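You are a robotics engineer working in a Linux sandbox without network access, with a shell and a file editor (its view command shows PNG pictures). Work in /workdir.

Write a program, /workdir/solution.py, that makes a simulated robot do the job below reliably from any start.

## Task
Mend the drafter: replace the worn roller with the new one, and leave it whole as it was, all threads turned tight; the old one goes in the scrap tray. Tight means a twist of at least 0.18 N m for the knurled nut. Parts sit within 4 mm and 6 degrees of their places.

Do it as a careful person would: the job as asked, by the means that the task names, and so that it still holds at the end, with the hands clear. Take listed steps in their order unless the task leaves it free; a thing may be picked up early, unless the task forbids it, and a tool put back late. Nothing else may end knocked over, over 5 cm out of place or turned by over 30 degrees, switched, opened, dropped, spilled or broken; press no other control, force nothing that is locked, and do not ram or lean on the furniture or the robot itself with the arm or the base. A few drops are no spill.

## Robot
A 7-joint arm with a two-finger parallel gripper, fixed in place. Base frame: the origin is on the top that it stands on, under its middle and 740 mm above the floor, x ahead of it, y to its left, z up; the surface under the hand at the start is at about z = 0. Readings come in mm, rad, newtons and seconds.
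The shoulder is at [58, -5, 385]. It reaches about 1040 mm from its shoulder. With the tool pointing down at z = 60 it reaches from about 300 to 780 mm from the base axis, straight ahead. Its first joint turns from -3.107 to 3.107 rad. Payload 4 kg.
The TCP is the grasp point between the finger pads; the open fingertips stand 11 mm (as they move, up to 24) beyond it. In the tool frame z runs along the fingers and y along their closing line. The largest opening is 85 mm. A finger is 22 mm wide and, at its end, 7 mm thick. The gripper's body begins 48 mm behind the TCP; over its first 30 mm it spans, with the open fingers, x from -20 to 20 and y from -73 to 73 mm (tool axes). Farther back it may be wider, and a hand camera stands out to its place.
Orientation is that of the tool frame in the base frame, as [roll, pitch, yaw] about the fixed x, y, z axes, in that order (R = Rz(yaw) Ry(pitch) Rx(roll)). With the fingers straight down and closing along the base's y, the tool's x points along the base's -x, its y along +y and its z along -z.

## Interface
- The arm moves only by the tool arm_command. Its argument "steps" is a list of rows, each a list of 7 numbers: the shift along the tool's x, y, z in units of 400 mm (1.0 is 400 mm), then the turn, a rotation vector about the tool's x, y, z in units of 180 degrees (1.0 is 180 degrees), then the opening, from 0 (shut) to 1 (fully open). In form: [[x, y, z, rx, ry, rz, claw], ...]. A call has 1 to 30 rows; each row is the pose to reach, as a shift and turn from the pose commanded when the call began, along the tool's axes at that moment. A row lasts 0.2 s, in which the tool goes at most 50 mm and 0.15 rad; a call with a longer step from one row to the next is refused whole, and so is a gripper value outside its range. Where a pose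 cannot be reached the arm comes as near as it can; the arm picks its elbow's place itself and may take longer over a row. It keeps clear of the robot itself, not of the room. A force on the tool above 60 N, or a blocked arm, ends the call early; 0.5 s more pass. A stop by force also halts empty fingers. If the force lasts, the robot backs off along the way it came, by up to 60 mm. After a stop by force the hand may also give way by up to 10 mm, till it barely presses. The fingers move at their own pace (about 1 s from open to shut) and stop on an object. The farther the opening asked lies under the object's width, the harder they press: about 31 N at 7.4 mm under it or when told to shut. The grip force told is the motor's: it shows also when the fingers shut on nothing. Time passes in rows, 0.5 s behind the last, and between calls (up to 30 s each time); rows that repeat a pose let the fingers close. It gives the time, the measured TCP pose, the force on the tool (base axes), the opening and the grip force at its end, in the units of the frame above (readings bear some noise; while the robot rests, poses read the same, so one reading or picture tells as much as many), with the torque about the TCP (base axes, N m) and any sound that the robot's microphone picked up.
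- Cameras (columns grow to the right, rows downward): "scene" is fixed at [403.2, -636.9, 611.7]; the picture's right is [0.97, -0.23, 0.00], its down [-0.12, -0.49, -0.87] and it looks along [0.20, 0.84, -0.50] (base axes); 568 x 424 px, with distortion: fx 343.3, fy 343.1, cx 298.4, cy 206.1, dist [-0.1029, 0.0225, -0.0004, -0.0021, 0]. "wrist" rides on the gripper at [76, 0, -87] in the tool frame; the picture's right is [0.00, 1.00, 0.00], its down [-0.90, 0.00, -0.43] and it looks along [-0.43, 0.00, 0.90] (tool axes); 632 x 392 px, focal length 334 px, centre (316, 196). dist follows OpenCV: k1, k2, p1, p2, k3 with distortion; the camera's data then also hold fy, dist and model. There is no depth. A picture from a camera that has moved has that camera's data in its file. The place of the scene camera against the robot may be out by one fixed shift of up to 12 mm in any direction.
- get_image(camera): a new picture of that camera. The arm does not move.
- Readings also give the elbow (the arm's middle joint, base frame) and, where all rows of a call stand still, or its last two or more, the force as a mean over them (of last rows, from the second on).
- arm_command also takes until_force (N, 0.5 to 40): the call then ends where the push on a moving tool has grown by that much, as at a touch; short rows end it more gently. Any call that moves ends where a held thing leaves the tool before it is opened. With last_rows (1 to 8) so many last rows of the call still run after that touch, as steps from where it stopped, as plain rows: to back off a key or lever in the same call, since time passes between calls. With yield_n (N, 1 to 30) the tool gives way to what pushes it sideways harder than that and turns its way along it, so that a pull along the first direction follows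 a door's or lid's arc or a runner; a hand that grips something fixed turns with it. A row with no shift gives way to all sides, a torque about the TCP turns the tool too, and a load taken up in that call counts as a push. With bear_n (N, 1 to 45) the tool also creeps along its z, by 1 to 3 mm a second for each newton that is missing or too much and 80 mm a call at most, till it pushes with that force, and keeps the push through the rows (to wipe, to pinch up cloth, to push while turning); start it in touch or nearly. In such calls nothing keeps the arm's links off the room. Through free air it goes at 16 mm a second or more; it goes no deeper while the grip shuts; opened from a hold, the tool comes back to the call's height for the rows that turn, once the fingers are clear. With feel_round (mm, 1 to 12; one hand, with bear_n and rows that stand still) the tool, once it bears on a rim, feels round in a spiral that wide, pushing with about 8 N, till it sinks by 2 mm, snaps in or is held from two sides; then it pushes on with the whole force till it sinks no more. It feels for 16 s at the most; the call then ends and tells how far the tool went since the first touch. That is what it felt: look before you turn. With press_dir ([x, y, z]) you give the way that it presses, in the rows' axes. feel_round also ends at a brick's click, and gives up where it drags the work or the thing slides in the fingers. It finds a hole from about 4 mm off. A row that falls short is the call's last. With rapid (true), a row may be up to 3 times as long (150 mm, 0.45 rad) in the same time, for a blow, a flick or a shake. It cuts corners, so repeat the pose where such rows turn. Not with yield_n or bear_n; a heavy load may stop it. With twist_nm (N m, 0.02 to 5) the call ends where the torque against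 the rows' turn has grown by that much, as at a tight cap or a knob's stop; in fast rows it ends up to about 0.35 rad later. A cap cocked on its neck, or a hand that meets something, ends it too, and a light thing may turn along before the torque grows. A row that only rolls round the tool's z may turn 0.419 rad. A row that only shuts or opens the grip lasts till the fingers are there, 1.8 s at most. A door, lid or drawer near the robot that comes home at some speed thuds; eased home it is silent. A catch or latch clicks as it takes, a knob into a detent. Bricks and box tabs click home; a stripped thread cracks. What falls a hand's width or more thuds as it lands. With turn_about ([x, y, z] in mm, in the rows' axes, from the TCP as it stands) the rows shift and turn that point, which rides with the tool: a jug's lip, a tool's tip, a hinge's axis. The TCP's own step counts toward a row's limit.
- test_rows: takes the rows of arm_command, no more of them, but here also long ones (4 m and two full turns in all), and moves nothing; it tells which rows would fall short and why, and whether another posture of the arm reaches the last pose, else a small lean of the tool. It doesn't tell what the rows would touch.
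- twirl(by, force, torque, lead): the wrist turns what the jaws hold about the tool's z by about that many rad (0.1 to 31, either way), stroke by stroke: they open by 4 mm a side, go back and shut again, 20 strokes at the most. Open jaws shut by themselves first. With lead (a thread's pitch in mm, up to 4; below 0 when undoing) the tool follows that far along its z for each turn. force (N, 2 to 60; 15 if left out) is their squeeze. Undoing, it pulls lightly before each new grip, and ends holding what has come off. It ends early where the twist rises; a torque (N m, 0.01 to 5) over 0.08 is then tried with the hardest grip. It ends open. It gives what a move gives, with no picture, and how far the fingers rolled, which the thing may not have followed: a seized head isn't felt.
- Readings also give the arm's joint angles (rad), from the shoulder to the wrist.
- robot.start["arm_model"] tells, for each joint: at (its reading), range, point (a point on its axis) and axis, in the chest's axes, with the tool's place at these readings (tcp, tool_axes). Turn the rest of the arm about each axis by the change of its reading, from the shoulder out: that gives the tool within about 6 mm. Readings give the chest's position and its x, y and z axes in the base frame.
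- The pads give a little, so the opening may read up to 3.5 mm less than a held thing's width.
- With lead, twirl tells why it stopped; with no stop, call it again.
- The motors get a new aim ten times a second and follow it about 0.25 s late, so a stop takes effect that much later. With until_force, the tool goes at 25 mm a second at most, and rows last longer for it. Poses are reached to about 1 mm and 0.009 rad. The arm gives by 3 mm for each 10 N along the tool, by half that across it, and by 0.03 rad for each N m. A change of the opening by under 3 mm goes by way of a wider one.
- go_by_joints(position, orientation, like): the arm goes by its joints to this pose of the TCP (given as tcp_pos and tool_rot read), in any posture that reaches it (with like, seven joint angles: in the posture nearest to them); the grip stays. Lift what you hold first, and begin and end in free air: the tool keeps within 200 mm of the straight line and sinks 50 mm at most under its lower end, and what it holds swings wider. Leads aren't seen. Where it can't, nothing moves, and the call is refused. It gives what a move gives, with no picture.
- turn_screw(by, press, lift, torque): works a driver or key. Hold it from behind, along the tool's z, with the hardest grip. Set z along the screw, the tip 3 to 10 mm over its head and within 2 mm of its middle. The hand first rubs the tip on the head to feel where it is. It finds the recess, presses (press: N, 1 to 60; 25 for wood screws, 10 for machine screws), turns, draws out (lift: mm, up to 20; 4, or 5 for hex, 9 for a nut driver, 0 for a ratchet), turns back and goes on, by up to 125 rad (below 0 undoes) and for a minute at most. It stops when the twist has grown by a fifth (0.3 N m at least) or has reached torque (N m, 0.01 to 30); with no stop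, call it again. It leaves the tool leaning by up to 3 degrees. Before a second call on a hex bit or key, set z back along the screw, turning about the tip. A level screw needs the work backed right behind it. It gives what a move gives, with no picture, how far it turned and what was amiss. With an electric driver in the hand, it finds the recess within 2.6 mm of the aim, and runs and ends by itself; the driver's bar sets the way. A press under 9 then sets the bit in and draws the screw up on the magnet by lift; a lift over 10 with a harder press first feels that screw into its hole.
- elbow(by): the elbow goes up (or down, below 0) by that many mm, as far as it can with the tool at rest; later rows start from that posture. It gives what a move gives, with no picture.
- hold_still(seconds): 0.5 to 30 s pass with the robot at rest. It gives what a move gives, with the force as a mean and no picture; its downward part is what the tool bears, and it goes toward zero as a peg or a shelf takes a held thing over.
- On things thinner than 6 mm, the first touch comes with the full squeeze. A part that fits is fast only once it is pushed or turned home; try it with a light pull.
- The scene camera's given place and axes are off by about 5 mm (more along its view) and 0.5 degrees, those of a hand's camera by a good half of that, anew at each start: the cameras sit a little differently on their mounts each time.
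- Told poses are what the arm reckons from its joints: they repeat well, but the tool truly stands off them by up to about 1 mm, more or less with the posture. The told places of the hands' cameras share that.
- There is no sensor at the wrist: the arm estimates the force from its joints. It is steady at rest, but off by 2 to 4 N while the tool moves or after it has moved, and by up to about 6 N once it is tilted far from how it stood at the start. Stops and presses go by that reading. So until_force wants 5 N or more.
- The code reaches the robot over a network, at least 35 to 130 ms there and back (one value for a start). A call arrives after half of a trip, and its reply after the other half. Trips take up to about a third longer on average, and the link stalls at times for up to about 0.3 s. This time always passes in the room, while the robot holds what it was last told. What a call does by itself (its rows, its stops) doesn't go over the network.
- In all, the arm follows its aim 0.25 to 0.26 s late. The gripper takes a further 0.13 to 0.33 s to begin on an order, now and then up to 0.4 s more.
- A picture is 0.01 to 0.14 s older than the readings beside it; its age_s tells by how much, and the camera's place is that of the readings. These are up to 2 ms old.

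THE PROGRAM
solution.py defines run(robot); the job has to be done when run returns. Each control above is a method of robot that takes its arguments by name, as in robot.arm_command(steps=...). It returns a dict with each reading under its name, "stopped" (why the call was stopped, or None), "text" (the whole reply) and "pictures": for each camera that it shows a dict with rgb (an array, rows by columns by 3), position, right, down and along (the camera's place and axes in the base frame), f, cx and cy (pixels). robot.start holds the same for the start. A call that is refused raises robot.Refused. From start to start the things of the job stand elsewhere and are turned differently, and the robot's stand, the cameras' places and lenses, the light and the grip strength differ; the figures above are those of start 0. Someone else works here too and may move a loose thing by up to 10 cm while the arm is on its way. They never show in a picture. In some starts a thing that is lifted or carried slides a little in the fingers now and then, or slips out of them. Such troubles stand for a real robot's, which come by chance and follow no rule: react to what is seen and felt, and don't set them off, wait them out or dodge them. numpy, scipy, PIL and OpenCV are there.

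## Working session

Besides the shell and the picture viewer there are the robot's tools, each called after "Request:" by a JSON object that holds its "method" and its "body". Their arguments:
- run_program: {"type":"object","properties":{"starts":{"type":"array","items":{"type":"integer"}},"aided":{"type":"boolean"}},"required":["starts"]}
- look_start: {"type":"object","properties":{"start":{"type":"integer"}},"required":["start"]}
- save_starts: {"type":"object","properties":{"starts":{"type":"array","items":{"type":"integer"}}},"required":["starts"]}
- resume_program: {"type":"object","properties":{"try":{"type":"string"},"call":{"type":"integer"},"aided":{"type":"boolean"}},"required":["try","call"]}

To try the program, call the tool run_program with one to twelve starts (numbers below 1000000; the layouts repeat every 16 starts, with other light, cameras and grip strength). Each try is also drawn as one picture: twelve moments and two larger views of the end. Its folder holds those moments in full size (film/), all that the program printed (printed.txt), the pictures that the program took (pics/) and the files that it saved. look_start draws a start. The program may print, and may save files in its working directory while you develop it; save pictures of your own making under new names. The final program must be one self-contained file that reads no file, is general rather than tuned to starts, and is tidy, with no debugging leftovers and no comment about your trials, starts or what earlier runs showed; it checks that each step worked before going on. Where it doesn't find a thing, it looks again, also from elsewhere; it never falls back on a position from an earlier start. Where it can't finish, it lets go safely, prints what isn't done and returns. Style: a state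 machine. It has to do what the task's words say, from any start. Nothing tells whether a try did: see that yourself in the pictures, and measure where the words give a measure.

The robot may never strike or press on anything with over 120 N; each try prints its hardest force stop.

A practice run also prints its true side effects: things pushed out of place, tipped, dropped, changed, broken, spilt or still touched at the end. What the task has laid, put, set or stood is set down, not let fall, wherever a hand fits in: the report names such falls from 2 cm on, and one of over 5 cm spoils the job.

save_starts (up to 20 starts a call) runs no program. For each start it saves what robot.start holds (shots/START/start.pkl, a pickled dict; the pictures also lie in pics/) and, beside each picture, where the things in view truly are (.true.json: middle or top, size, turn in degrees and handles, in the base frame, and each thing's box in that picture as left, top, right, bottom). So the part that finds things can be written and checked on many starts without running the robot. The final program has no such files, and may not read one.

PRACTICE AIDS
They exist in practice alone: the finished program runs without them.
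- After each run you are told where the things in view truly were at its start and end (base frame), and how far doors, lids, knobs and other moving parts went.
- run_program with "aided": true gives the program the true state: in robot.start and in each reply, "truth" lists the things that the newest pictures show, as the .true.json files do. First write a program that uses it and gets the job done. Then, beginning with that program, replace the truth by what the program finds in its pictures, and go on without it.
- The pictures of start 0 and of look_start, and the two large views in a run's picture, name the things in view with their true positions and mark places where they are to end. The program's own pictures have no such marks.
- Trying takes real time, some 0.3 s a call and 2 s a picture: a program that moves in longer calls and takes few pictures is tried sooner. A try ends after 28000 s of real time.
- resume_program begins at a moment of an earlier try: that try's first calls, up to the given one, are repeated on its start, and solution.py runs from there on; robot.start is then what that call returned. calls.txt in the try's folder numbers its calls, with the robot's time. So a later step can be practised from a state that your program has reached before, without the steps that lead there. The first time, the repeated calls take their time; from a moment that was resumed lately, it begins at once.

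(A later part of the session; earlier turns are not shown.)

```bash
cd /workdir && ls && wc -l src/*.py && ls dev && cat dev/build.py
```

```text
dev
pics
runs
shots
solution.py
src
src_v1
src_v2
src_v3
src_v4
src_v5
start0
    5 src/00_head.py
   81 src/10_geometry.py
  132 src/20_parts.py
  211 src/30_view.py
   67 src/32_shape.py
   51 src/35_search.py
   57 src/40_room.py
  225 src/50_arm.py
  196 src/60_bench.py
  218 src/65_eye.py
  451 src/70_job.py
 1694 total
base.py
build.py
colours.py
ctx.py
data.py
dims.py
drops.pkl
drops.py
dry.py
ed.py
joints.py
lib.py
mont.py
stats.py
t_215.py
t_cal.py
t_glare.py
t_glare2.py
t_glare3.py
t_glare4.py
t_held.py
t_joint.py
t_plain.py
t_rest.py
t_rest2.py
t_room.py
t_same.py
t_search.py
t_tags.py
tail.py
x_drop.py
x_flip.py
x_noise.py
x_stuck.py
import sys,glob,base64,zlib
s=''.join(open(f).read() for f in sorted(glob.glob('/workdir/src/*.py')))
if 'clean' not in sys.argv:
    s+=open('/workdir/dev/tail.py').read()
    st=[a for a in sys.argv if a.endswith('.pkl')]
    s+='_RESUME = %r\n_N0 = %d\n'%((base64.b64encode(zlib.compress(open(st[0],'rb').read())).decode(),int(st[0][-7:-4])) if st else (None,0))
    for a in sys.argv[1:]:
        if a.endswith('.py'): s+=open(a).read()
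open('/workdir/solution.py','w').write(s); compile(s,'solution.py','exec'); print(len(s.split('\n')),'lines')
```

```bash
cd /workdir && cat src/00_head.py src/10_geometry.py src/20_parts.py
```

```text
"""Replaces the drafter's worn roller with the new one and closes the drafter again."""
import copy
from collections import Counter, deque, namedtuple
from enum import Enum

import cv2
import numpy as np
from scipy.optimize import differential_evolution
from scipy.spatial.transform import Rotation

# ---------------------------------------------------------------- geometry
# Lengths are in mm. A pose is a 4 x 4 matrix; a part's x runs along its length.

UP = np.array([0.0, 0.0, 1.0])


def wrap(angle):
    return (angle + np.pi) % (2 * np.pi) - np.pi


def unit(angle):
    return np.array([np.cos(angle), np.sin(angle), 0.0])


def pose(shift=(0, 0, 0), turn=(0, 0, 0)):
    T = np.eye(4)
    T[:3, :3] = Rotation.from_rotvec(np.array(turn, float)).as_matrix()
    T[:3, 3] = shift
    return T


def level(place, yaw):
    return pose(place, (0, 0, yaw))


def raised(T, height):
    return pose(height * UP) @ T


def backed(tool, distance):
    """A tool pose drawn back as steeply as the plane of its pads allows."""
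    way = UP - tool[2, 1] * tool[:3, 1]
    return pose(distance * way / np.linalg.norm(way)) @ tool


def pitched(degrees):
    return pose(turn=(0, np.radians(degrees), 0))


def rolled(degrees):
    return pose(turn=(np.radians(degrees), 0, 0))


def inv(T):
    return np.linalg.inv(T)


def apply(T, points):
    return np.asarray(points, float) @ T[:3, :3].T + T[:3, 3]


def turn_of(T):
    return Rotation.from_matrix(T[:3, :3]).as_rotvec()


def yaw_of(T):
    return np.arctan2(T[1, 0], T[0, 0])


def tilt_of(T):
    return np.arccos(min(1.0, abs(T[2, 2])))


def flat_gap(A, B):
    return np.linalg.norm(A[:2, 3] - B[:2, 3])


def box(x, y, z):
    return np.array([[a, b, c] for a in x for b in y for c in z], float)


def cylinder(radius, ends, axis):
    t = np.linspace(0, 2 * np.pi, 40, endpoint=False)
    rims = [np.c_[np.full(len(t), end), radius * np.cos(t), radius * np.sin(t)] for end in ends]
    return np.roll(np.vstack(rims), axis, axis=1)


# ---------------------------------------------------------------- the parts

# A convex piece of a model. Its outline is looked for if it has a colour, and then only from
# `above` mm over its middle upward. A model lists its solids from the lowest to the highest.
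Solid = namedtuple("Solid", "points colour above hollow", defaults=(None, -99, False))

# A way to grip a part: the tool's pose in its frame, its width there, and how awkward that is.
Hold = namedtuple("Hold", "tool width cost")

# A way to set a part down: its pose against lying upright, and what it is afterward.
Rest = namedtuple("Rest", "T place")

Kind = namedtuple("Kind", [
    "model",    # its solids
    "body",     # the solids that its colour fills
    "size",     # half its length, width and height
    "visible",  # the least agreement with a picture that shows it
    "holds",    # the best one first
    "rests",    # the steps by which it is righted when it has fallen over
    "twins",    # the turns that leave it looking the same
    "entry",    # how far over its seat it first touches
    "lying",    # how far a fit may move it on the bench (mm, then rad)
    "gripped",  # the same in the hand
    "fallen",   # the same after a fall
    "askew",    # how far it may have turned about its x, y and z in a fall
])


class Place(Enum):
    SEATED = "in its place on the stand"
    PARKED = "lying ready on the bench"
    HELD = "in the hand"
    ASTRAY = "lying or held awkwardly"
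    SCRAPPED = "in the tray"
    LOST = "out of sight"


SIDES = (-1, 1)
DOWN = pitched(180)
PITCH = 1.25
THREAD = 6.0
TRAY_FLOOR = 4.0
TALLEST = 280.0
COT_TOPS = [(s * x, 0, 10) for s in SIDES for x in (32, 38, 44)]
SADDLES = box((-53, -47, -3, 3, 47, 53), (-4, 4), [0])

FIXED = 1e-6
STANDING = (8, 8, 1, 0.003, 0.003, 0.1)
NUDGED = (2, 2, 0.3, 0.001, 0.001, 0.015)
ON_STUD = (0.1, 0.1, 4, FIXED, FIXED, FIXED)
MOUNT_ERROR = (3, 3, 3, 0.006, 0.006, 0.006)


def spins(count):
    return [level((0, 0, 0), 2 * np.pi * k / count) for k in range(count)]


def holds(where, above, width, cost=0.0):
    """Holds from above, square on and slanted, with the TCP so far above the pose `where`."""
    return [Hold(where @ pitched(slant) @ pose(above * UP) @ DOWN, width, cost + 0.1 * abs(slant))
            for slant in (0, -9, 9, -17, 17, -26, 26)]


def roller(colour, radius, visible):
    cots = [Solid(cylinder(radius, (s * 22.3, s * 53.8), 0), colour) for s in SIDES]
    steel = [Solid(cylinder(4, (s * 54, s * 72), 0)) for s in SIDES] + [Solid(cylinder(7, (-22, 22), 0))]
    by_cots = [hold for s in SIDES for hold in holds(pose((s * 41, 0, 0)), 15, 2 * radius - 0.8, 3)]
    return Kind(
        model=cots + steel, body=cots, size=(72, radius, radius), visible=visible,
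        holds=holds(np.eye(4), 15, 13.7) + by_cots, rests=[],
        twins=[spin @ rolled(roll) for spin in spins(2) for roll in range(-28, 29, 7)],
        entry=26, lying=(6, 6, 5, FIXED, 0.08, 0.1), gripped=(3, 1, 1, FIXED, 0.02, 0.005),
        fallen=(6, 4, 4, FIXED, 0.1, 0.1), askew=(FIXED, 0.9, 0.5))


NEW_ROLLER = roller("teal", 13.9, 0.55)
WORN_ROLLER = roller("brown", 13.2, 0.25)

# On its side, the weighting arm is taken by its flat faces and tipped till it settles on its saddles.
BEAM = [Solid(box((-108, 108), (-13, 13), (-1.5, 10)), "red")]
BY_FACES = [hold for s in SIDES for x, cost in [(-25, 8), (-75, 20)]
            for hold in holds(pose((x, 0, 4.2)) @ rolled(s * 90), 25, 11.7, cost)]
BAR = Kind(
    model=BEAM + [Solid(cylinder(4.6, (10, 10), 2) + (s * 94, 0, 0), "red", hollow=True) for s in SIDES],
    body=BEAM, size=(108, 13, 10), visible=0.55,
    holds=holds(pose((-28, 0, 0)), 22, 26.0) + holds(pose((-72, 0, 0)), 22, 26.0, 12) + BY_FACES,
    rests=[Rest(pose(4.3 * UP) @ rolled(s * 32), Place.LOST) for s in SIDES], twins=spins(2),
    entry=19, lying=(6, 6, 3, 0.02, 0.02, 0.1), gripped=(3, 1, 2, 0.005, 0.03, 0.005),
    fallen=(10, 4, 4, 0.2, 0.05, 0.05), askew=(np.pi / 2, 0.6, 0.4))

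# Upside down, a nut is stood on its rim and then laid flat, each time held by a corner of the pads.
NUT_WIDTH = 29.4
NUT_TURNS = [Hold(pose(2 * UP) @ pitched(slant) @ pose((aside, 0, above)) @ DOWN, NUT_WIDTH, cost)
             for slant, aside, above, cost in [(60, -3.5, 19.0, 8), (-30, 2.0, 19.4, 8),
                                               (-120, -7.5, 19.8, 36), (150, 3.8, 22.1, 40)]]
NUT = Kind(
    model=[Solid(cylinder(15, (-4, 8), 2)), Solid(cylinder(14.5, (8, 8), 2), "gold"),
           Solid(cylinder(4.7, (8, 8), 2), "gold", hollow=True)],
    body=[Solid(cylinder(14.8, (-4, 8), 2), "gold"), Solid(cylinder(8.5, (-8, -4), 2), "gold")],
    size=(15, 15, 8), visible=0.3, holds=holds(np.eye(4), 19.5, NUT_WIDTH) + NUT_TURNS,
    rests=[Rest(pose(6.7 * UP) @ pitched(s * 90), Place.ASTRAY) for s in SIDES], twins=spins(12),
    entry=7, lying=(6, 6, 1, 0.01, 0.01, FIXED), gripped=(3, 1, 0.1, FIXED, FIXED, FIXED),
    fallen=(4, 4, 4, 0.3, 0.3, FIXED), askew=(FIXED, np.pi, np.pi))

TRAY = [Solid(np.vstack([box((-100, 100), (-60, 60), [32]), box((-94, 94), (-54, 54), [0])]), "red")]
FRAME = ([Solid(box((-114.3, 114.3), (-74.5, 74.5), (0, 11.5)), "dark", 0)]
         + [Solid(box((-64, 64), (-57, 57), (8, 48)))]
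         + [Solid(cylinder(r, ends, 2) + (s * 94, 0, 0)) for s in SIDES for r, ends in [(8, (8, 78)), (4, (78, 97))]]
         + [Solid(box((-75, 75), (s * 57, s * 72), (8, 73))) for s in SIDES])

# Where the parts sit, in the frame of the drafter's stand.
ROLLER_SEATS = [level((x, 0, 62.3), np.pi / 2) for x in (-50, 0, 50)]
BAR_SEAT = level((0, 0, 80), 0)
NUT_SEATS = [level((s * 94, 0, 98), 0) for s in SIDES]


def moved(model, T):
    return [solid._replace(points=apply(T, solid.points)) for solid in model]


def assembly(seated):
    """The model of the stand with these (kind, seat) pairs on it."""
    model = list(FRAME)
    for kind, seat in sorted(seated, key=lambda pair: pair[1][2, 3]):
        solids = [solid for solid in kind.model if not solid.hollow]
        model += [solid._replace(above=-6) for solid in moved(solids, seat)]
    return model


WHOLE = assembly([(NEW_ROLLER, seat) for seat in ROLLER_SEATS] + [(BAR, BAR_SEAT)]
                 + [(NUT, seat) for seat in NUT_SEATS])
```

```bash
cd /workdir && cat src/50_arm.py
```

```text
# ---------------------------------------------------------------- the arm

SHOULDER = np.array([60.0, 0.0, 385.0])
WRIST = (0.0, 0.0, -310.0)
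WRIST_REACH = (252.0, 715.0)
UPPER_ARM, FOREARM = 420.8, 314.3
ROLL_LIMIT = 2.85
FULL_OPENING = 85.0
JAW_PLAY = 14.0
WIDTH_PLAY = 3.5
TRAVEL_HEIGHT = 160.0
SAFE_HEIGHT = 330.0
SURVEY_HEIGHT = 390.0

# Points on the gripper's body, the camera and the wrist, in the tool's frame.
HAND = np.vstack([box((-20, 0, 20), (-68, -46, -24, 24, 46, 68), (-46, -80)),
                  box((45, 75, 105), (-48, -24, 0, 24, 48), (-70, -110)),
                  cylinder(54, np.arange(-115, -345, -25), 2)[::3]])


class Setback(Exception):
    """A step did not work out and has to be tried again."""


def fingers(opening):
    """The solids of the two fingers at this opening, in the tool's frame."""
    tip, half = 24.2 - 13.2 * (opening / FULL_OPENING) ** 2.7, opening / 2
    pads = [box((-11, 0, 11), (s * half, s * (half + 8)), (tip - 38, tip - 15, tip)) for s in SIDES]
    links = [np.vstack([box((-18, 0, 18), (s * half, s * (half + 18)), (tip - 32, tip - 45)),
                        box((-20, 20), (s * 10, s * 73), (-48, -60))]) for s in SIDES]
    return pads + links


def azimuth(place):
    return np.arctan2(place[1] - SHOULDER[1], place[0] - SHOULDER[0])


def radius(place):
    return np.hypot(place[0] - SHOULDER[0], place[1] - SHOULDER[1])


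def at_radius(place, distance):
    return SHOULDER * (1, 1, 0) + distance * unit(azimuth(place)) + place[2] * UP


def tool_pose(place, roll, lean=(0, 0, 0)):
    """The tool pointing down; at a roll of 0 the wrist is mid-range, with the camera outward."""
    return level(place, azimuth(place)) @ pose(turn=lean) @ level((0, 0, 0), roll - np.pi) @ DOWN


def lookout(place, roll):
    """A tool pose from which the hand's camera overlooks a place."""
    return tool_pose(at_radius(np.r_[place[:2], SURVEY_HEIGHT], np.clip(radius(place) - 60, 300, 600)), roll)


def lean_of(T):
    """The turn that tips the tool away from pointing down, in axes that face outward."""
    pointing = apply(level((0, 0, 0), -azimuth(T[:3, 3])), T[:3, 2])
    return np.cross(pointing, UP) / np.sinc(tilt_of(T) / np.pi)


def roll_of(T):
    return -yaw_of(inv(tool_pose(T[:3, 3], 0, lean_of(T))) @ T)


def straightened(T, height):
    """The tool pointing down at this height, with the same roll."""
    return brought_in(tool_pose(np.r_[T[:2, 3], height], roll_of(T)))


def in_reach(T):
    return WRIST_REACH[0] < np.linalg.norm(apply(T, WRIST) - SHOULDER) < WRIST_REACH[1]


def against_forearm(T):
    """The way the tool points, in axes with x along the forearm and z toward the elbow's outside."""
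    reach = apply(T, WRIST) - SHOULDER
    span = np.linalg.norm(reach)
    at_wrist = np.arccos(np.clip((FOREARM ** 2 + span ** 2 - UPPER_ARM ** 2) / (2 * FOREARM * span), -1, 1))
    forearm = level((0, 0, 0), azimuth(reach + SHOULDER)) @ pose(turn=(0, at_wrist - np.arcsin(reach[2] / span), 0))
    return apply(inv(forearm), T[:3, 2])


def brought_in(T):
    """The pose shifted toward the middle of the arm's range till it is in reach."""
    for _ in range(60):
        if in_reach(T):
            break
        T = pose(5 * np.sign(480 - radius(T[:3, 3])) * unit(azimuth(T[:3, 3]))) @ T
    return T


class Arm:
    """Moves the tool. Each move is planned from the measured pose, which cancels its offset."""

    def __init__(self, robot):
        self.robot = robot
        self.reading = robot.start
        self.opening = min(robot.start["grip_width"], FULL_OPENING)
        self.idle_twists = deque([0.0], maxlen=9)
        self.stalled = False

    @property
    def tool(self):
        T = pose(self.reading["tcp_pos"])
        T[:3, :3] = Rotation.from_euler("xyz", self.reading["tool_rot"]).as_matrix()
        return T

    @property
    def width(self):
        return self.reading["grip_width"]

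    @property
    def twist(self):
        """The torque about the vertical, less what the arm has lately read with its fingers open."""
        return self.reading["moment"][2] - np.mean(self.idle_twists)

    @property
    def roll(self):
        last_joint = self.reading["joint angles"][6]
        return last_joint + wrap(roll_of(self.tool) - last_joint)

    def call(self, name, **arguments):
        """Runs one of the robot's controls and tells why it stopped, if it did."""
        try:
            self.reading = getattr(self.robot, name)(**arguments)
        except self.robot.Refused as refusal:
            raise Setback(f"{name} was refused: {refusal}") from refusal
        if self.opening:
            self.idle_twists.append(self.reading["moment"][2])
        return self.reading["stopped"]

    def rows(self, steps, **limits):
        """Sends poses given in the frame of the tool as it is commanded now."""
        rows = [np.r_[step[:3, 3] / 400, turn_of(step) / np.pi, self.opening / FULL_OPENING] for step in steps]
        return self.call("arm_command", steps=np.array(rows).tolist(), **limits)

    def path(self, goal, stride=None):
        """Poses a row apart, on a line that keeps clear of the base and within the wrist's range."""
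        stride = stride or (47.0 if self.opening else 25.0)
        rolls = self.roll, self.roll + wrap(roll_of(goal) - self.roll)
        if abs(rolls[1]) > max(ROLL_LIMIT + 0.1, abs(rolls[0]) + 0.1):
            rolls = rolls[0], roll_of(goal)
        ends = [np.r_[T[:3, 3], roll, lean_of(T)] for T, roll in zip((self.tool, goal), rolls)]
        nearest = min(radius(end) for end in ends)
        for count in range(int(np.linalg.norm((ends[1] - ends[0])[:3]) / stride) + 1, 400):
            stops = np.linspace(*ends, count + 1)
            poses = [tool_pose(at_radius(s, max(radius(s), nearest)), s[3], s[4:]) for s in stops]
            steps = [inv(a) @ b for a, b in zip(poses, poses[1:])]
            if all(np.linalg.norm(s[:3, 3]) < 48 and np.linalg.norm(turn_of(s)) < 0.145 for s in steps):
                break
        return poses[1:]

    def follow(self, poses, **limits):
        """Goes through the poses and tells why it stopped, if it did."""
        origin, poses = self.tool, poses + poses[-1:]
        for first in range(0, len(poses), 20):
            leg = poses[first:first + 20]
            stopped = self.rows([inv(origin) @ T for T in leg], **limits)
            origin = leg[-1]
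            if stopped:
                return stopped
            if np.linalg.norm(self.tool[:3, 3] - origin[:3, 3]) > 8:
                self.stalled = True
                return "out of reach"
        return None

    def go(self, poses):
        stopped = self.follow(poses)
        if stopped:
            raise Setback(f"a move ended early: {stopped}")

    def move(self, goal):
        self.go(self.path(goal))

    def feel(self, goal, force=8):
        """Moves gently and tells whether something stopped the tool, twice at one place."""
        touched = None
        for _ in range(6):
            stopped = self.follow(self.path(goal, 2.5), until_force=force)
            if not stopped:
                return False
            if "left the tool" in stopped:
                raise Setback("the part slipped out of the fingers")
            if touched is not None and np.linalg.norm(self.tool[:3, 3] - touched) < 0.7:
                break
            touched = self.tool[:3, 3]
        return True

    def spin(self, angle, pull=0.0, pace=0.41, **limits):
        """Draws the tool back by `pull`, then rolls it, anticlockwise from above; tells why it stopped."""
        turns = np.linspace(0, -angle, int(np.ceil(abs(angle) / pace)) + 1)
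        return self.rows([pose((0, 0, -pull), (0, 0, turn)) for turn in [*turns, -angle]], **limits)

    def rise_to(self, height):
        """Goes straight up. Above the travel height the tool also straightens."""
        rise = min(height, TRAVEL_HEIGHT) - self.tool[2, 3]
        if rise > 5:
            self.move(brought_in(raised(self.tool, rise)))
        if self.tool[2, 3] < height - 10:
            self.move(straightened(self.tool, height))

    def set_jaws(self, opening):
        self.opening = opening
        self.rows([np.eye(4)] * 3)

    def unfold(self, goal):
        """Goes to this pose in the plain posture, with the elbow on top."""
        try:
            self.call("go_by_joints", position=goal[:3, 3].tolist(),
                      orientation=Rotation.from_matrix(goal[:3, :3]).as_euler("xyz").tolist(),
                      like=[float(azimuth(goal[:3, 3])), 0.3, 0.0, 1.55, 0.0, 1.3, float(roll_of(goal))])
        except Setback as setback:
            print(f"{setback}; going there in the present posture")
        self.move(goal)

    def untwist(self):
        """After a stall, or if shoulder or wrist have flipped over, unfolds the arm high over the bench."""
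        _, _, swing, _, swivel, bend, _ = self.reading["joint angles"]
        if self.stalled or abs(swing) > 2.0 or abs(swivel) > 2.2 or bend < -0.5:
            self.follow(self.path(straightened(self.tool, SURVEY_HEIGHT)))
            self.unfold(lookout(self.tool[:3, 3], 0.0))
            self.stalled = False
```

```bash
cd /workdir && cat src/70_job.py
```

```text
# ---------------------------------------------------------------- handling parts

TIGHT = 0.25
STROKE = 2.85
STROKE_LEAD = PITCH * STROKE / (2 * np.pi)
PULL = 4.0

# Offsets (x, y, yaw) with which a part is offered to its seat on one try after another.
OFFERS = [(0, 0, 0), (0, 0, 0), (0, 0, 0), (1.5, 0, 0), (-1.5, 0, 0), (0, 1.5, 0), (0, -1.5, 0),
          (0, 0, 0.015), (0, 0, -0.015)]


class Hand:
    """Takes parts up, turns nuts and sets parts down."""

    def __init__(self, arm, bench, eye):
        self.arm, self.bench, self.eye = arm, bench, eye
        self.tried = []

    # -- taking

    @staticmethod
    def marks(tool, width):
        """Where the fingertips and the camera are, seen from above."""
        return apply(tool, [(0, s * (width / 2 + 11), 24) for s in SIDES] + [(90, 0, -90)])[:, :2]

    def choose_grasp(self, part):
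        """The easiest twin and hold that keep the hand away from where it has failed before."""
        bench, kind = self.bench, part.kind
        square = part.place is Place.SEATED or (part.place is Place.PARKED and kind is not NEW_ROLLER)
        options = [(twin, hold) for twin in kind.twins for hold in kind.holds
                   if not square or hold.tool[2, 2] < -0.999]

        def cost(option):
            twin, hold = option
            tool, opening = part.T @ twin @ hold.tool, hold.width + JAW_PLAY
            total = hold.cost + bench.effort(tool, opening, part)
            if kind is BAR and square:
                total += bench.effort(bench.stand @ part.seat @ twin @ hold.tool, opening, part)
            marks = self.marks(tool, hold.width)
            return total + sum(5 * np.exp(-((marks - mark) ** 2).sum(axis=1) / 300).sum() for mark in self.tried)

        twin, hold = easiest(options, cost)
        self.tried.extend(self.marks(part.T @ twin @ hold.tool, hold.width))
        return twin, hold

    def reach_for(self, part):
        """Puts the open fingers round the part and tells how they stand to it."""
        arm, (twin, hold) = self.arm, self.choose_grasp(part)

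        def short_of(distance):
            return backed(part.T @ twin @ hold.tool, distance)

        arm.opening = hold.width + JAW_PLAY
        self.bench.travel(short_of(40), max(TRAVEL_HEIGHT, short_of(40)[2, 3]))
        self.eye.sight(part)
        if part.place is Place.ASTRAY:
            arm.feel(short_of(36))
        else:
            arm.move(short_of(36))
        self.eye.sight(part)
        if arm.feel(short_of(30)) or arm.feel(short_of(0)):
            if arm.tool[2, 3] - short_of(0)[2, 3] > 4:
                raise Setback(f"something is in the way of the fingers at the {part.name}")
            arm.move(backed(arm.tool, 1))
        return twin, hold

    def take(self, part):
        if self.bench.held is part:
            return
        twin, hold = self.reach_for(part)
        if part.kind is BAR:  # it is to go back the same way round
            part.T, part.seat = part.T @ twin, part.seat @ twin
        grip = inv(hold.tool)
        grip[[0, 2], 3] = (inv(self.arm.tool) @ part.T)[[0, 2], 3]
        self.close_on(part, grip, hold.width)

    def close_on(self, part, grip, width):
        """Grips the part and lifts it free."""
        arm, bench = self.arm, self.bench
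        arm.set_jaws(0)
        if abs(arm.width - width) > WIDTH_PLAY:
            raise Setback(f"the fingers missed the {part.name}")
        bench.held, bench.grip, bench.grip_width = part, grip, width
        if part.place is not Place.ASTRAY:
            part.place = Place.HELD
        if arm.feel(raised(arm.tool, part.kind.entry + 3), 16):
            raise Setback(f"the {part.name} is caught")
        self.tried.clear()

    # -- setting down

    def tool_for(self, target):
        return target @ inv(self.bench.grip)

    def effort(self, target):
        return self.bench.effort(self.tool_for(target), self.bench.grip_width + JAW_PLAY)

    def choose_rest(self, part):
        """The easiest spot and way to lay the held part down, counting the next grasp if it needs one."""
        bench, kind = self.bench, part.kind
        spots = [(0.0, bench.parking(part) if part.spot is None else part.spot)]
        if not bench.held_upright:
            spots += bench.bare_places(part, 48)
        rests = [Rest(np.eye(4), Place.PARKED)] + kind.rests
        grasps = [hold._replace(tool=spin @ hold.tool) for spin in spins(2) for hold in kind.holds]

        def cost(option):
            total, _, (T, place) = option
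            total += self.effort(T)
            if total < np.inf and place is not Place.PARKED:
                total += 10 + min(hold.cost + bench.effort(T @ hold.tool, hold.width + JAW_PLAY, part)
                                  for hold in grasps)
            return total

        return easiest([(cramp, spot, Rest(spot @ twin @ T, place))
                        for cramp, spot in spots for T, place in rests for twin in kind.twins], cost)[1:]

    def lower(self, target):
        """Lowers the held part till it touches; tells how far over the target that is."""
        if not self.arm.feel(raised(self.tool_for(target), -10)):
            raise Setback(f"the {self.bench.held.name} met nothing to rest on")
        return (self.arm.tool @ self.bench.grip)[2, 3] - target[2, 3]

    def offer(self, part, seat, attempt):
        """Lines the held part up over its seat and lowers it; tells how far over the seat it stops."""
        bench, entry = self.bench, part.kind.entry
        x, y, yaw = OFFERS[attempt % len(OFFERS)]
        seat = seat @ level((x, y, 0), yaw)
        bench.carry(raised(self.tool_for(bench.stand @ seat), entry + 22))
        for height in (entry + 13, entry + 8):
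            view = self.eye.look()
            self.eye.check_grip(view)
            self.eye.check_stand(view)
            self.arm.move(raised(self.tool_for(bench.stand @ seat), height))
        self.arm.move(raised(self.tool_for(bench.stand @ seat), entry + 4))
        return self.lower(bench.stand @ seat)

    def release(self, place, T):
        """Lets go of the held part at this pose, backs off and checks that it stays."""
        bench, part = self.bench, self.bench.held
        bench.held, part.place, part.T = None, place, T
        bench.set_stand(bench.stand)
        self.let_go(bench.grip_width)
        if place is not Place.LOST:
            self.eye.sight(part)

    def let_go(self, width):
        self.arm.set_jaws(width + JAW_PLAY)
        self.arm.move(backed(self.arm.tool, 30))
        self.arm.rise_to(TRAVEL_HEIGHT)

    def recover(self):
        """After a setback: notes a lost part, lets go of a caught one and gets the hand clear."""
        arm, bench, part = self.arm, self.bench, self.bench.held
        arm.set_jaws(arm.opening)
        if part and abs(arm.width - bench.grip_width) < WIDTH_PLAY:
            rise = bench.clear_height(arm.tool) - arm.tool[2, 3]
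            if rise < 2 or not arm.feel(raised(arm.tool, min(rise, part.kind.entry + 3)), 16):
                return
        elif part and arm.width > 5:  # it hangs by another edge
            arm.feel(raised(arm.tool, -arm.tool[2, 3]))
        if part:
            bench.held, part.place, part.T = None, Place.LOST, arm.tool @ bench.grip
        if arm.opening == 0:
            arm.set_jaws(min(max(arm.width, 14) + JAW_PLAY, FULL_OPENING))
        arm.rise_to(TRAVEL_HEIGHT)

    def abandon(self):
        """Sets the held part down on whatever is under it."""
        self.arm.feel(raised(self.arm.tool, -self.arm.tool[2, 3]))
        self.bench.held = None
        self.let_go(self.bench.grip_width)

    # -- turning nuts

    def stroke_middle(self, nut):
        """The roll about which the hand has most room to turn a nut."""
        place = (self.bench.stand @ nut.seat @ NUT.holds[0].tool)[:3, 3]
        sweep = np.linspace(-STROKE / 2, STROKE / 2, 9)
        return easiest(np.arange(-1.2, 1.3, 0.2), lambda middle: sum(
            self.bench.effort(tool_pose(place, middle + turn), NUT_WIDTH + JAW_PLAY, nut) for turn in sweep))

    def regrip(self, nut, roll):
        """Opens the fingers round a nut on its stud, goes back to this roll and grips it again."""
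        arm = self.arm
        if arm.opening == 0:
            arm.set_jaws(NUT_WIDTH + JAW_PLAY)
        back = roll - arm.roll
        for part in np.full(2, back / 2) if abs(back) > 3 else [back]:
            if arm.spin(part):
                raise Setback("the open fingers ran into something")
        arm.move(tool_pose((nut.T @ NUT.holds[0].tool)[:3, 3], roll))
        arm.set_jaws(0)
        if abs(arm.width - NUT_WIDTH) > WIDTH_PLAY:
            raise Setback(f"the fingers missed the {nut.name}")

    def comes_off(self, angle):
        """Turns the gripped nut under a light pull and tells whether it came up with the hand."""
        height = self.arm.tool[2, 3]
        self.arm.spin(angle, PULL)
        return self.arm.tool[2, 3] - height > 0.55 * PULL

    def strain(self):
        """Turns the gripped nut on in small steps. If it stands fast, so that its corners force the
        fingers apart, tells the twist that this took."""
        widths, twists = [self.arm.width], []
        for _ in range(22):
            self.arm.spin(-0.045)
            widths.append(self.arm.width)
            twists.append(self.arm.twist)
            if widths[-1] - min(widths) > 0.5 and max(twists[-4:]) > TIGHT:
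                return max(twists[-4:])
        return None


# ---------------------------------------------------------------- the job

class State(Enum):
    SURVEY = "survey the bench"
    FIND = "find"
    UNSCREW = "unscrew"
    PARK = "set aside"
    SCRAP = "scrap"
    SEAT = "fit"
    START = "start the thread of"
    TIGHTEN = "tighten"
    INSPECT = "inspect the work"
    DONE = "done"


class Job:
    """The state machine. The next state follows from where the parts are, so any step can be redone."""

    MAX_TRIES = 12

    def __init__(self, robot):
        self.arm = Arm(robot)
        self.bench = Bench(self.arm)
        self.eye = Eye(robot, self.arm, self.bench)
        self.hand = Hand(self.arm, self.bench, self.eye)
        self.worn = self.bar = None
        self.rollers, self.nuts = [], []
        self.inspected = False
        self.tries = Counter()

    def next_step(self):
        if not self.rollers:
            return State.SURVEY, None
        for part in self.bench.parts:
            if part.place is Place.LOST:
                return State.FIND, part
        missing = [roller for roller in self.rollers if roller.place is not Place.SEATED]
        for part in self.nuts + [self.bar] if missing else []:
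            if part.place is not Place.PARKED:
                return State.UNSCREW if part.kind is NUT and part.place is Place.SEATED else State.PARK, part
        if self.worn.place is not Place.SCRAPPED:
            return State.SCRAP, self.worn
        for part in missing + [self.bar] + self.nuts:
            if part.place is Place.ASTRAY:
                return State.PARK, part
            if part.place is not Place.SEATED:
                return State.START if part.kind is NUT else State.SEAT, part
        for nut in self.nuts:
            if not nut.tight:
                return State.TIGHTEN, nut
        return State.DONE if self.inspected else State.INSPECT, None

    def run(self):
        while True:
            step = state, part = self.next_step()
            task = f"{state.value} the {part.name}" if part else state.value
            if state is State.DONE:
                print("Done: the new roller is in, both nuts are tight and the worn roller is in the tray.")
                return
            if self.tries[step] >= self.MAX_TRIES:
                self.give_up(task)
                return
            if not self.attempt(task, getattr(self, state.name.lower()), part):
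                self.recover()
                if self.bench.held and self.tries[step] % 2:  # a fresh grip may help
                    self.bench.held.place = Place.ASTRAY
            self.tries[step] += 1

    @staticmethod
    def attempt(task, action, *arguments):
        try:
            action(*arguments)
        except (Setback, ValueError, cv2.error) as setback:
            print(f"Setback ({task}): {setback}")
            return False
        return True

    def recover(self):
        for _ in range(3):
            if self.attempt("get clear", self.hand.recover):
                return

    def give_up(self, task):
        if self.bench.held and not self.attempt("put down", self.park, self.bench.held):
            self.recover()
        if self.bench.held:
            self.attempt("put down", self.hand.abandon)
        self.attempt("get clear", self.arm.rise_to, SAFE_HEIGHT)
        print(f"Not done: could not {task}, nor do the steps after it.")
        for part in self.bench.parts:
            print(f"The {part.name} is {part.place.value}.")

    # -- states

    def survey(self, _):
        bench, eye = self.bench, self.eye
        views = eye.survey()
        self.worn = next(part for part in bench.parts if part.kind is WORN_ROLLER)
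        self.bar, *self.nuts = bench.parts[-3:]
        bench.tray = eye.spot_tray(views, bench.stand)
        if bench.tray is None:
            eye.find_tray()
        new = Part("new roller", NEW_ROLLER, self.worn.seat)
        new.T = eye.spot([eye.alone(view, new, NEW_ROLLER.body) for view in views], NEW_ROLLER.model,
                         NEW_ROLLER.size[2] + 3, NEW_ROLLER.lying, bench.stand)
        new.place = Place.LOST if new.T is None else Place.PARKED
        bench.parts.append(new)
        for part in [self.bar] + self.nuts:
            part.spot = bench.parking(part)
        self.rollers = [part for part in bench.parts if part.kind is NEW_ROLLER]

    def find(self, part):
        if not self.eye.find(part):
            self.tries[State.FIND, part] += 2  # a whole search in vain counts threefold
            raise Setback(f"the {part.name} is nowhere to be seen")
        print(f"The {part.name} is {part.place.value}.")

    def unscrew(self, nut):
        arm, bench, hand = self.arm, self.bench, self.hand
        hand.reach_for(nut)
        nut.tight = False
        first = hand.stroke_middle(nut) - STROKE / 2
        for _ in range(16):
            hand.regrip(nut, first)
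            grip = pose((0, 0, arm.tool[2, 3] - (bench.stand @ nut.seat)[2, 3] - THREAD)) @ DOWN
            if nut.lift < THREAD / 2:
                arm.spin(STROKE)
            elif hand.comes_off(STROKE):
                hand.close_on(nut, grip, NUT_WIDTH)
                return
            bench.set_lift(nut, nut.lift + STROKE_LEAD)
        raise Setback("the nut did not come off")

    def park(self, part):
        """Lays a part on the bench; one that has fallen over is turned a step toward upright."""
        bench, hand = self.bench, self.hand
        hand.take(part)
        part.spot, (target, place) = hand.choose_rest(part)
        bench.carry(hand.tool_for(target))
        if bench.held_upright:
            self.eye.check_grip(self.eye.look())
        if hand.lower(target) > 10:
            bench.spurned += [apply(part.spot, solid.points) for solid in part.kind.body]
            part.spot = None
            raise Setback("the bench is not clear there")
        if place is Place.PARKED and not bench.held_upright:
            place = Place.LOST  # a fresh look has to tell whether it is the right way up now
        hand.release(place, target)

    def scrap(self, worn):
        bench, hand = self.bench, self.hand
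        hand.take(worn)
        floors = [pose((0, y, TRAY_FLOOR + worn.kind.size[2])) @ twin
                  for y in (0, -16, 16) for twin in worn.kind.twins]
        floor = easiest(floors, lambda floor: hand.effort(bench.tray @ floor))
        bench.carry(raised(hand.tool_for(bench.tray @ floor), 110))
        self.eye.check_tray()
        self.arm.move(raised(hand.tool_for(bench.tray @ floor), 45))
        if hand.lower(bench.tray @ floor) > 14:
            self.eye.find_tray()
            raise Setback("the roller did not get down to the tray's floor")
        hand.release(Place.SCRAPPED, bench.tray @ floor)

    def seat(self, part):
        bench, hand = self.bench, self.hand
        hand.take(part)
        seats = [part.seat] if part.kind is BAR else [part.seat @ twin for twin in part.kind.twins]
        seat = easiest(seats, lambda seat: hand.effort(bench.stand @ seat))
        gap = hand.offer(part, seat, self.tries[State.SEAT, part])
        if gap > 3.5:
            raise Setback(f"it stopped {gap:.0f} mm over its seat")
        hand.release(Place.SEATED, bench.stand @ seat)

    def start(self, nut):
        """Sets the nut on its stud and gives it half a turn, so that it holds by itself."""
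        arm, bench, hand = self.arm, self.bench, self.hand
        hand.take(nut)
        stud = bench.stand @ nut.seat
        yaw = azimuth(stud[:3, 3]) - np.pi + hand.stroke_middle(nut) + STROKE / 2
        seat = nut.seat @ level((0, 0, 0), yaw - yaw_of(stud))
        miss = hand.offer(nut, seat, self.tries[State.START, nut]) - NUT.entry
        bench.grip = pose((0, 0, miss)) @ bench.grip
        if abs(miss) > 2.5:
            raise Setback(f"the nut sits {miss:.0f} mm off its height in the fingers")
        arm.spin(-STROKE, -2.0, 0.14, turn_about=bench.grip[:3, 3].tolist())
        arm.rows([pose((0, 0, -1.5))])
        if hand.comes_off(0.0) or arm.width < NUT_WIDTH - WIDTH_PLAY:
            raise Setback("the thread did not take")
        arm.rows([pose((0, 0, PULL))])
        nut.lift = THREAD - STROKE_LEAD
        hand.release(Place.SEATED, stud)

    def tighten(self, nut):
        arm, bench, hand = self.arm, self.bench, self.hand
        hand.reach_for(nut)
        first, twist = hand.stroke_middle(nut) + STROKE / 2, None
        for _ in range(20):
            hand.regrip(nut, first)
            resists = arm.spin(-STROKE, -1.0, 0.41 if nut.lift > 2 * STROKE_LEAD else 0.11, twist_nm=0.3)
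            bench.set_lift(nut, nut.lift - STROKE_LEAD * (first - arm.roll) / STROKE)
            if resists or nut.lift == 0:
                hand.regrip(nut, first)
                twist = hand.strain()
                if twist:
                    break
        hand.let_go(NUT_WIDTH)
        self.eye.sight(nut)
        if not twist or nut.lift > 2.5:
            self.unscrew(nut)
            raise Setback("the nut did not run down and get tight")
        print(f"The {nut.name} bore a twist of {twist:.2f} N m.")
        nut.tight = True

    def inspect(self, _):
        bench, eye = self.bench, self.eye
        eye.find_tray()
        if not bench.in_tray(self.worn):
            self.worn.place = Place.LOST
            raise Setback("the tray is not under the worn roller")
        if not any(eye.shows(view, self.worn) for view in eye.look_closely(self.worn.T[:3, 3])):
            self.worn.place = Place.LOST
            raise Setback("the worn roller is not where it was laid")
        views = list(eye.look_around(bench.stand[:3, 3]))
        bench.set_stand(Fit(views, bench.seated(), bench.stand, STANDING).T)
        for part in self.rollers + [self.bar] + self.nuts:
            if not any(eye.shows(view, part) for view in views):
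                part.place = Place.LOST
                raise Setback(f"the {part.name} is not in its place")
        self.inspected = True


def run(robot):
    Job(robot).run()
```

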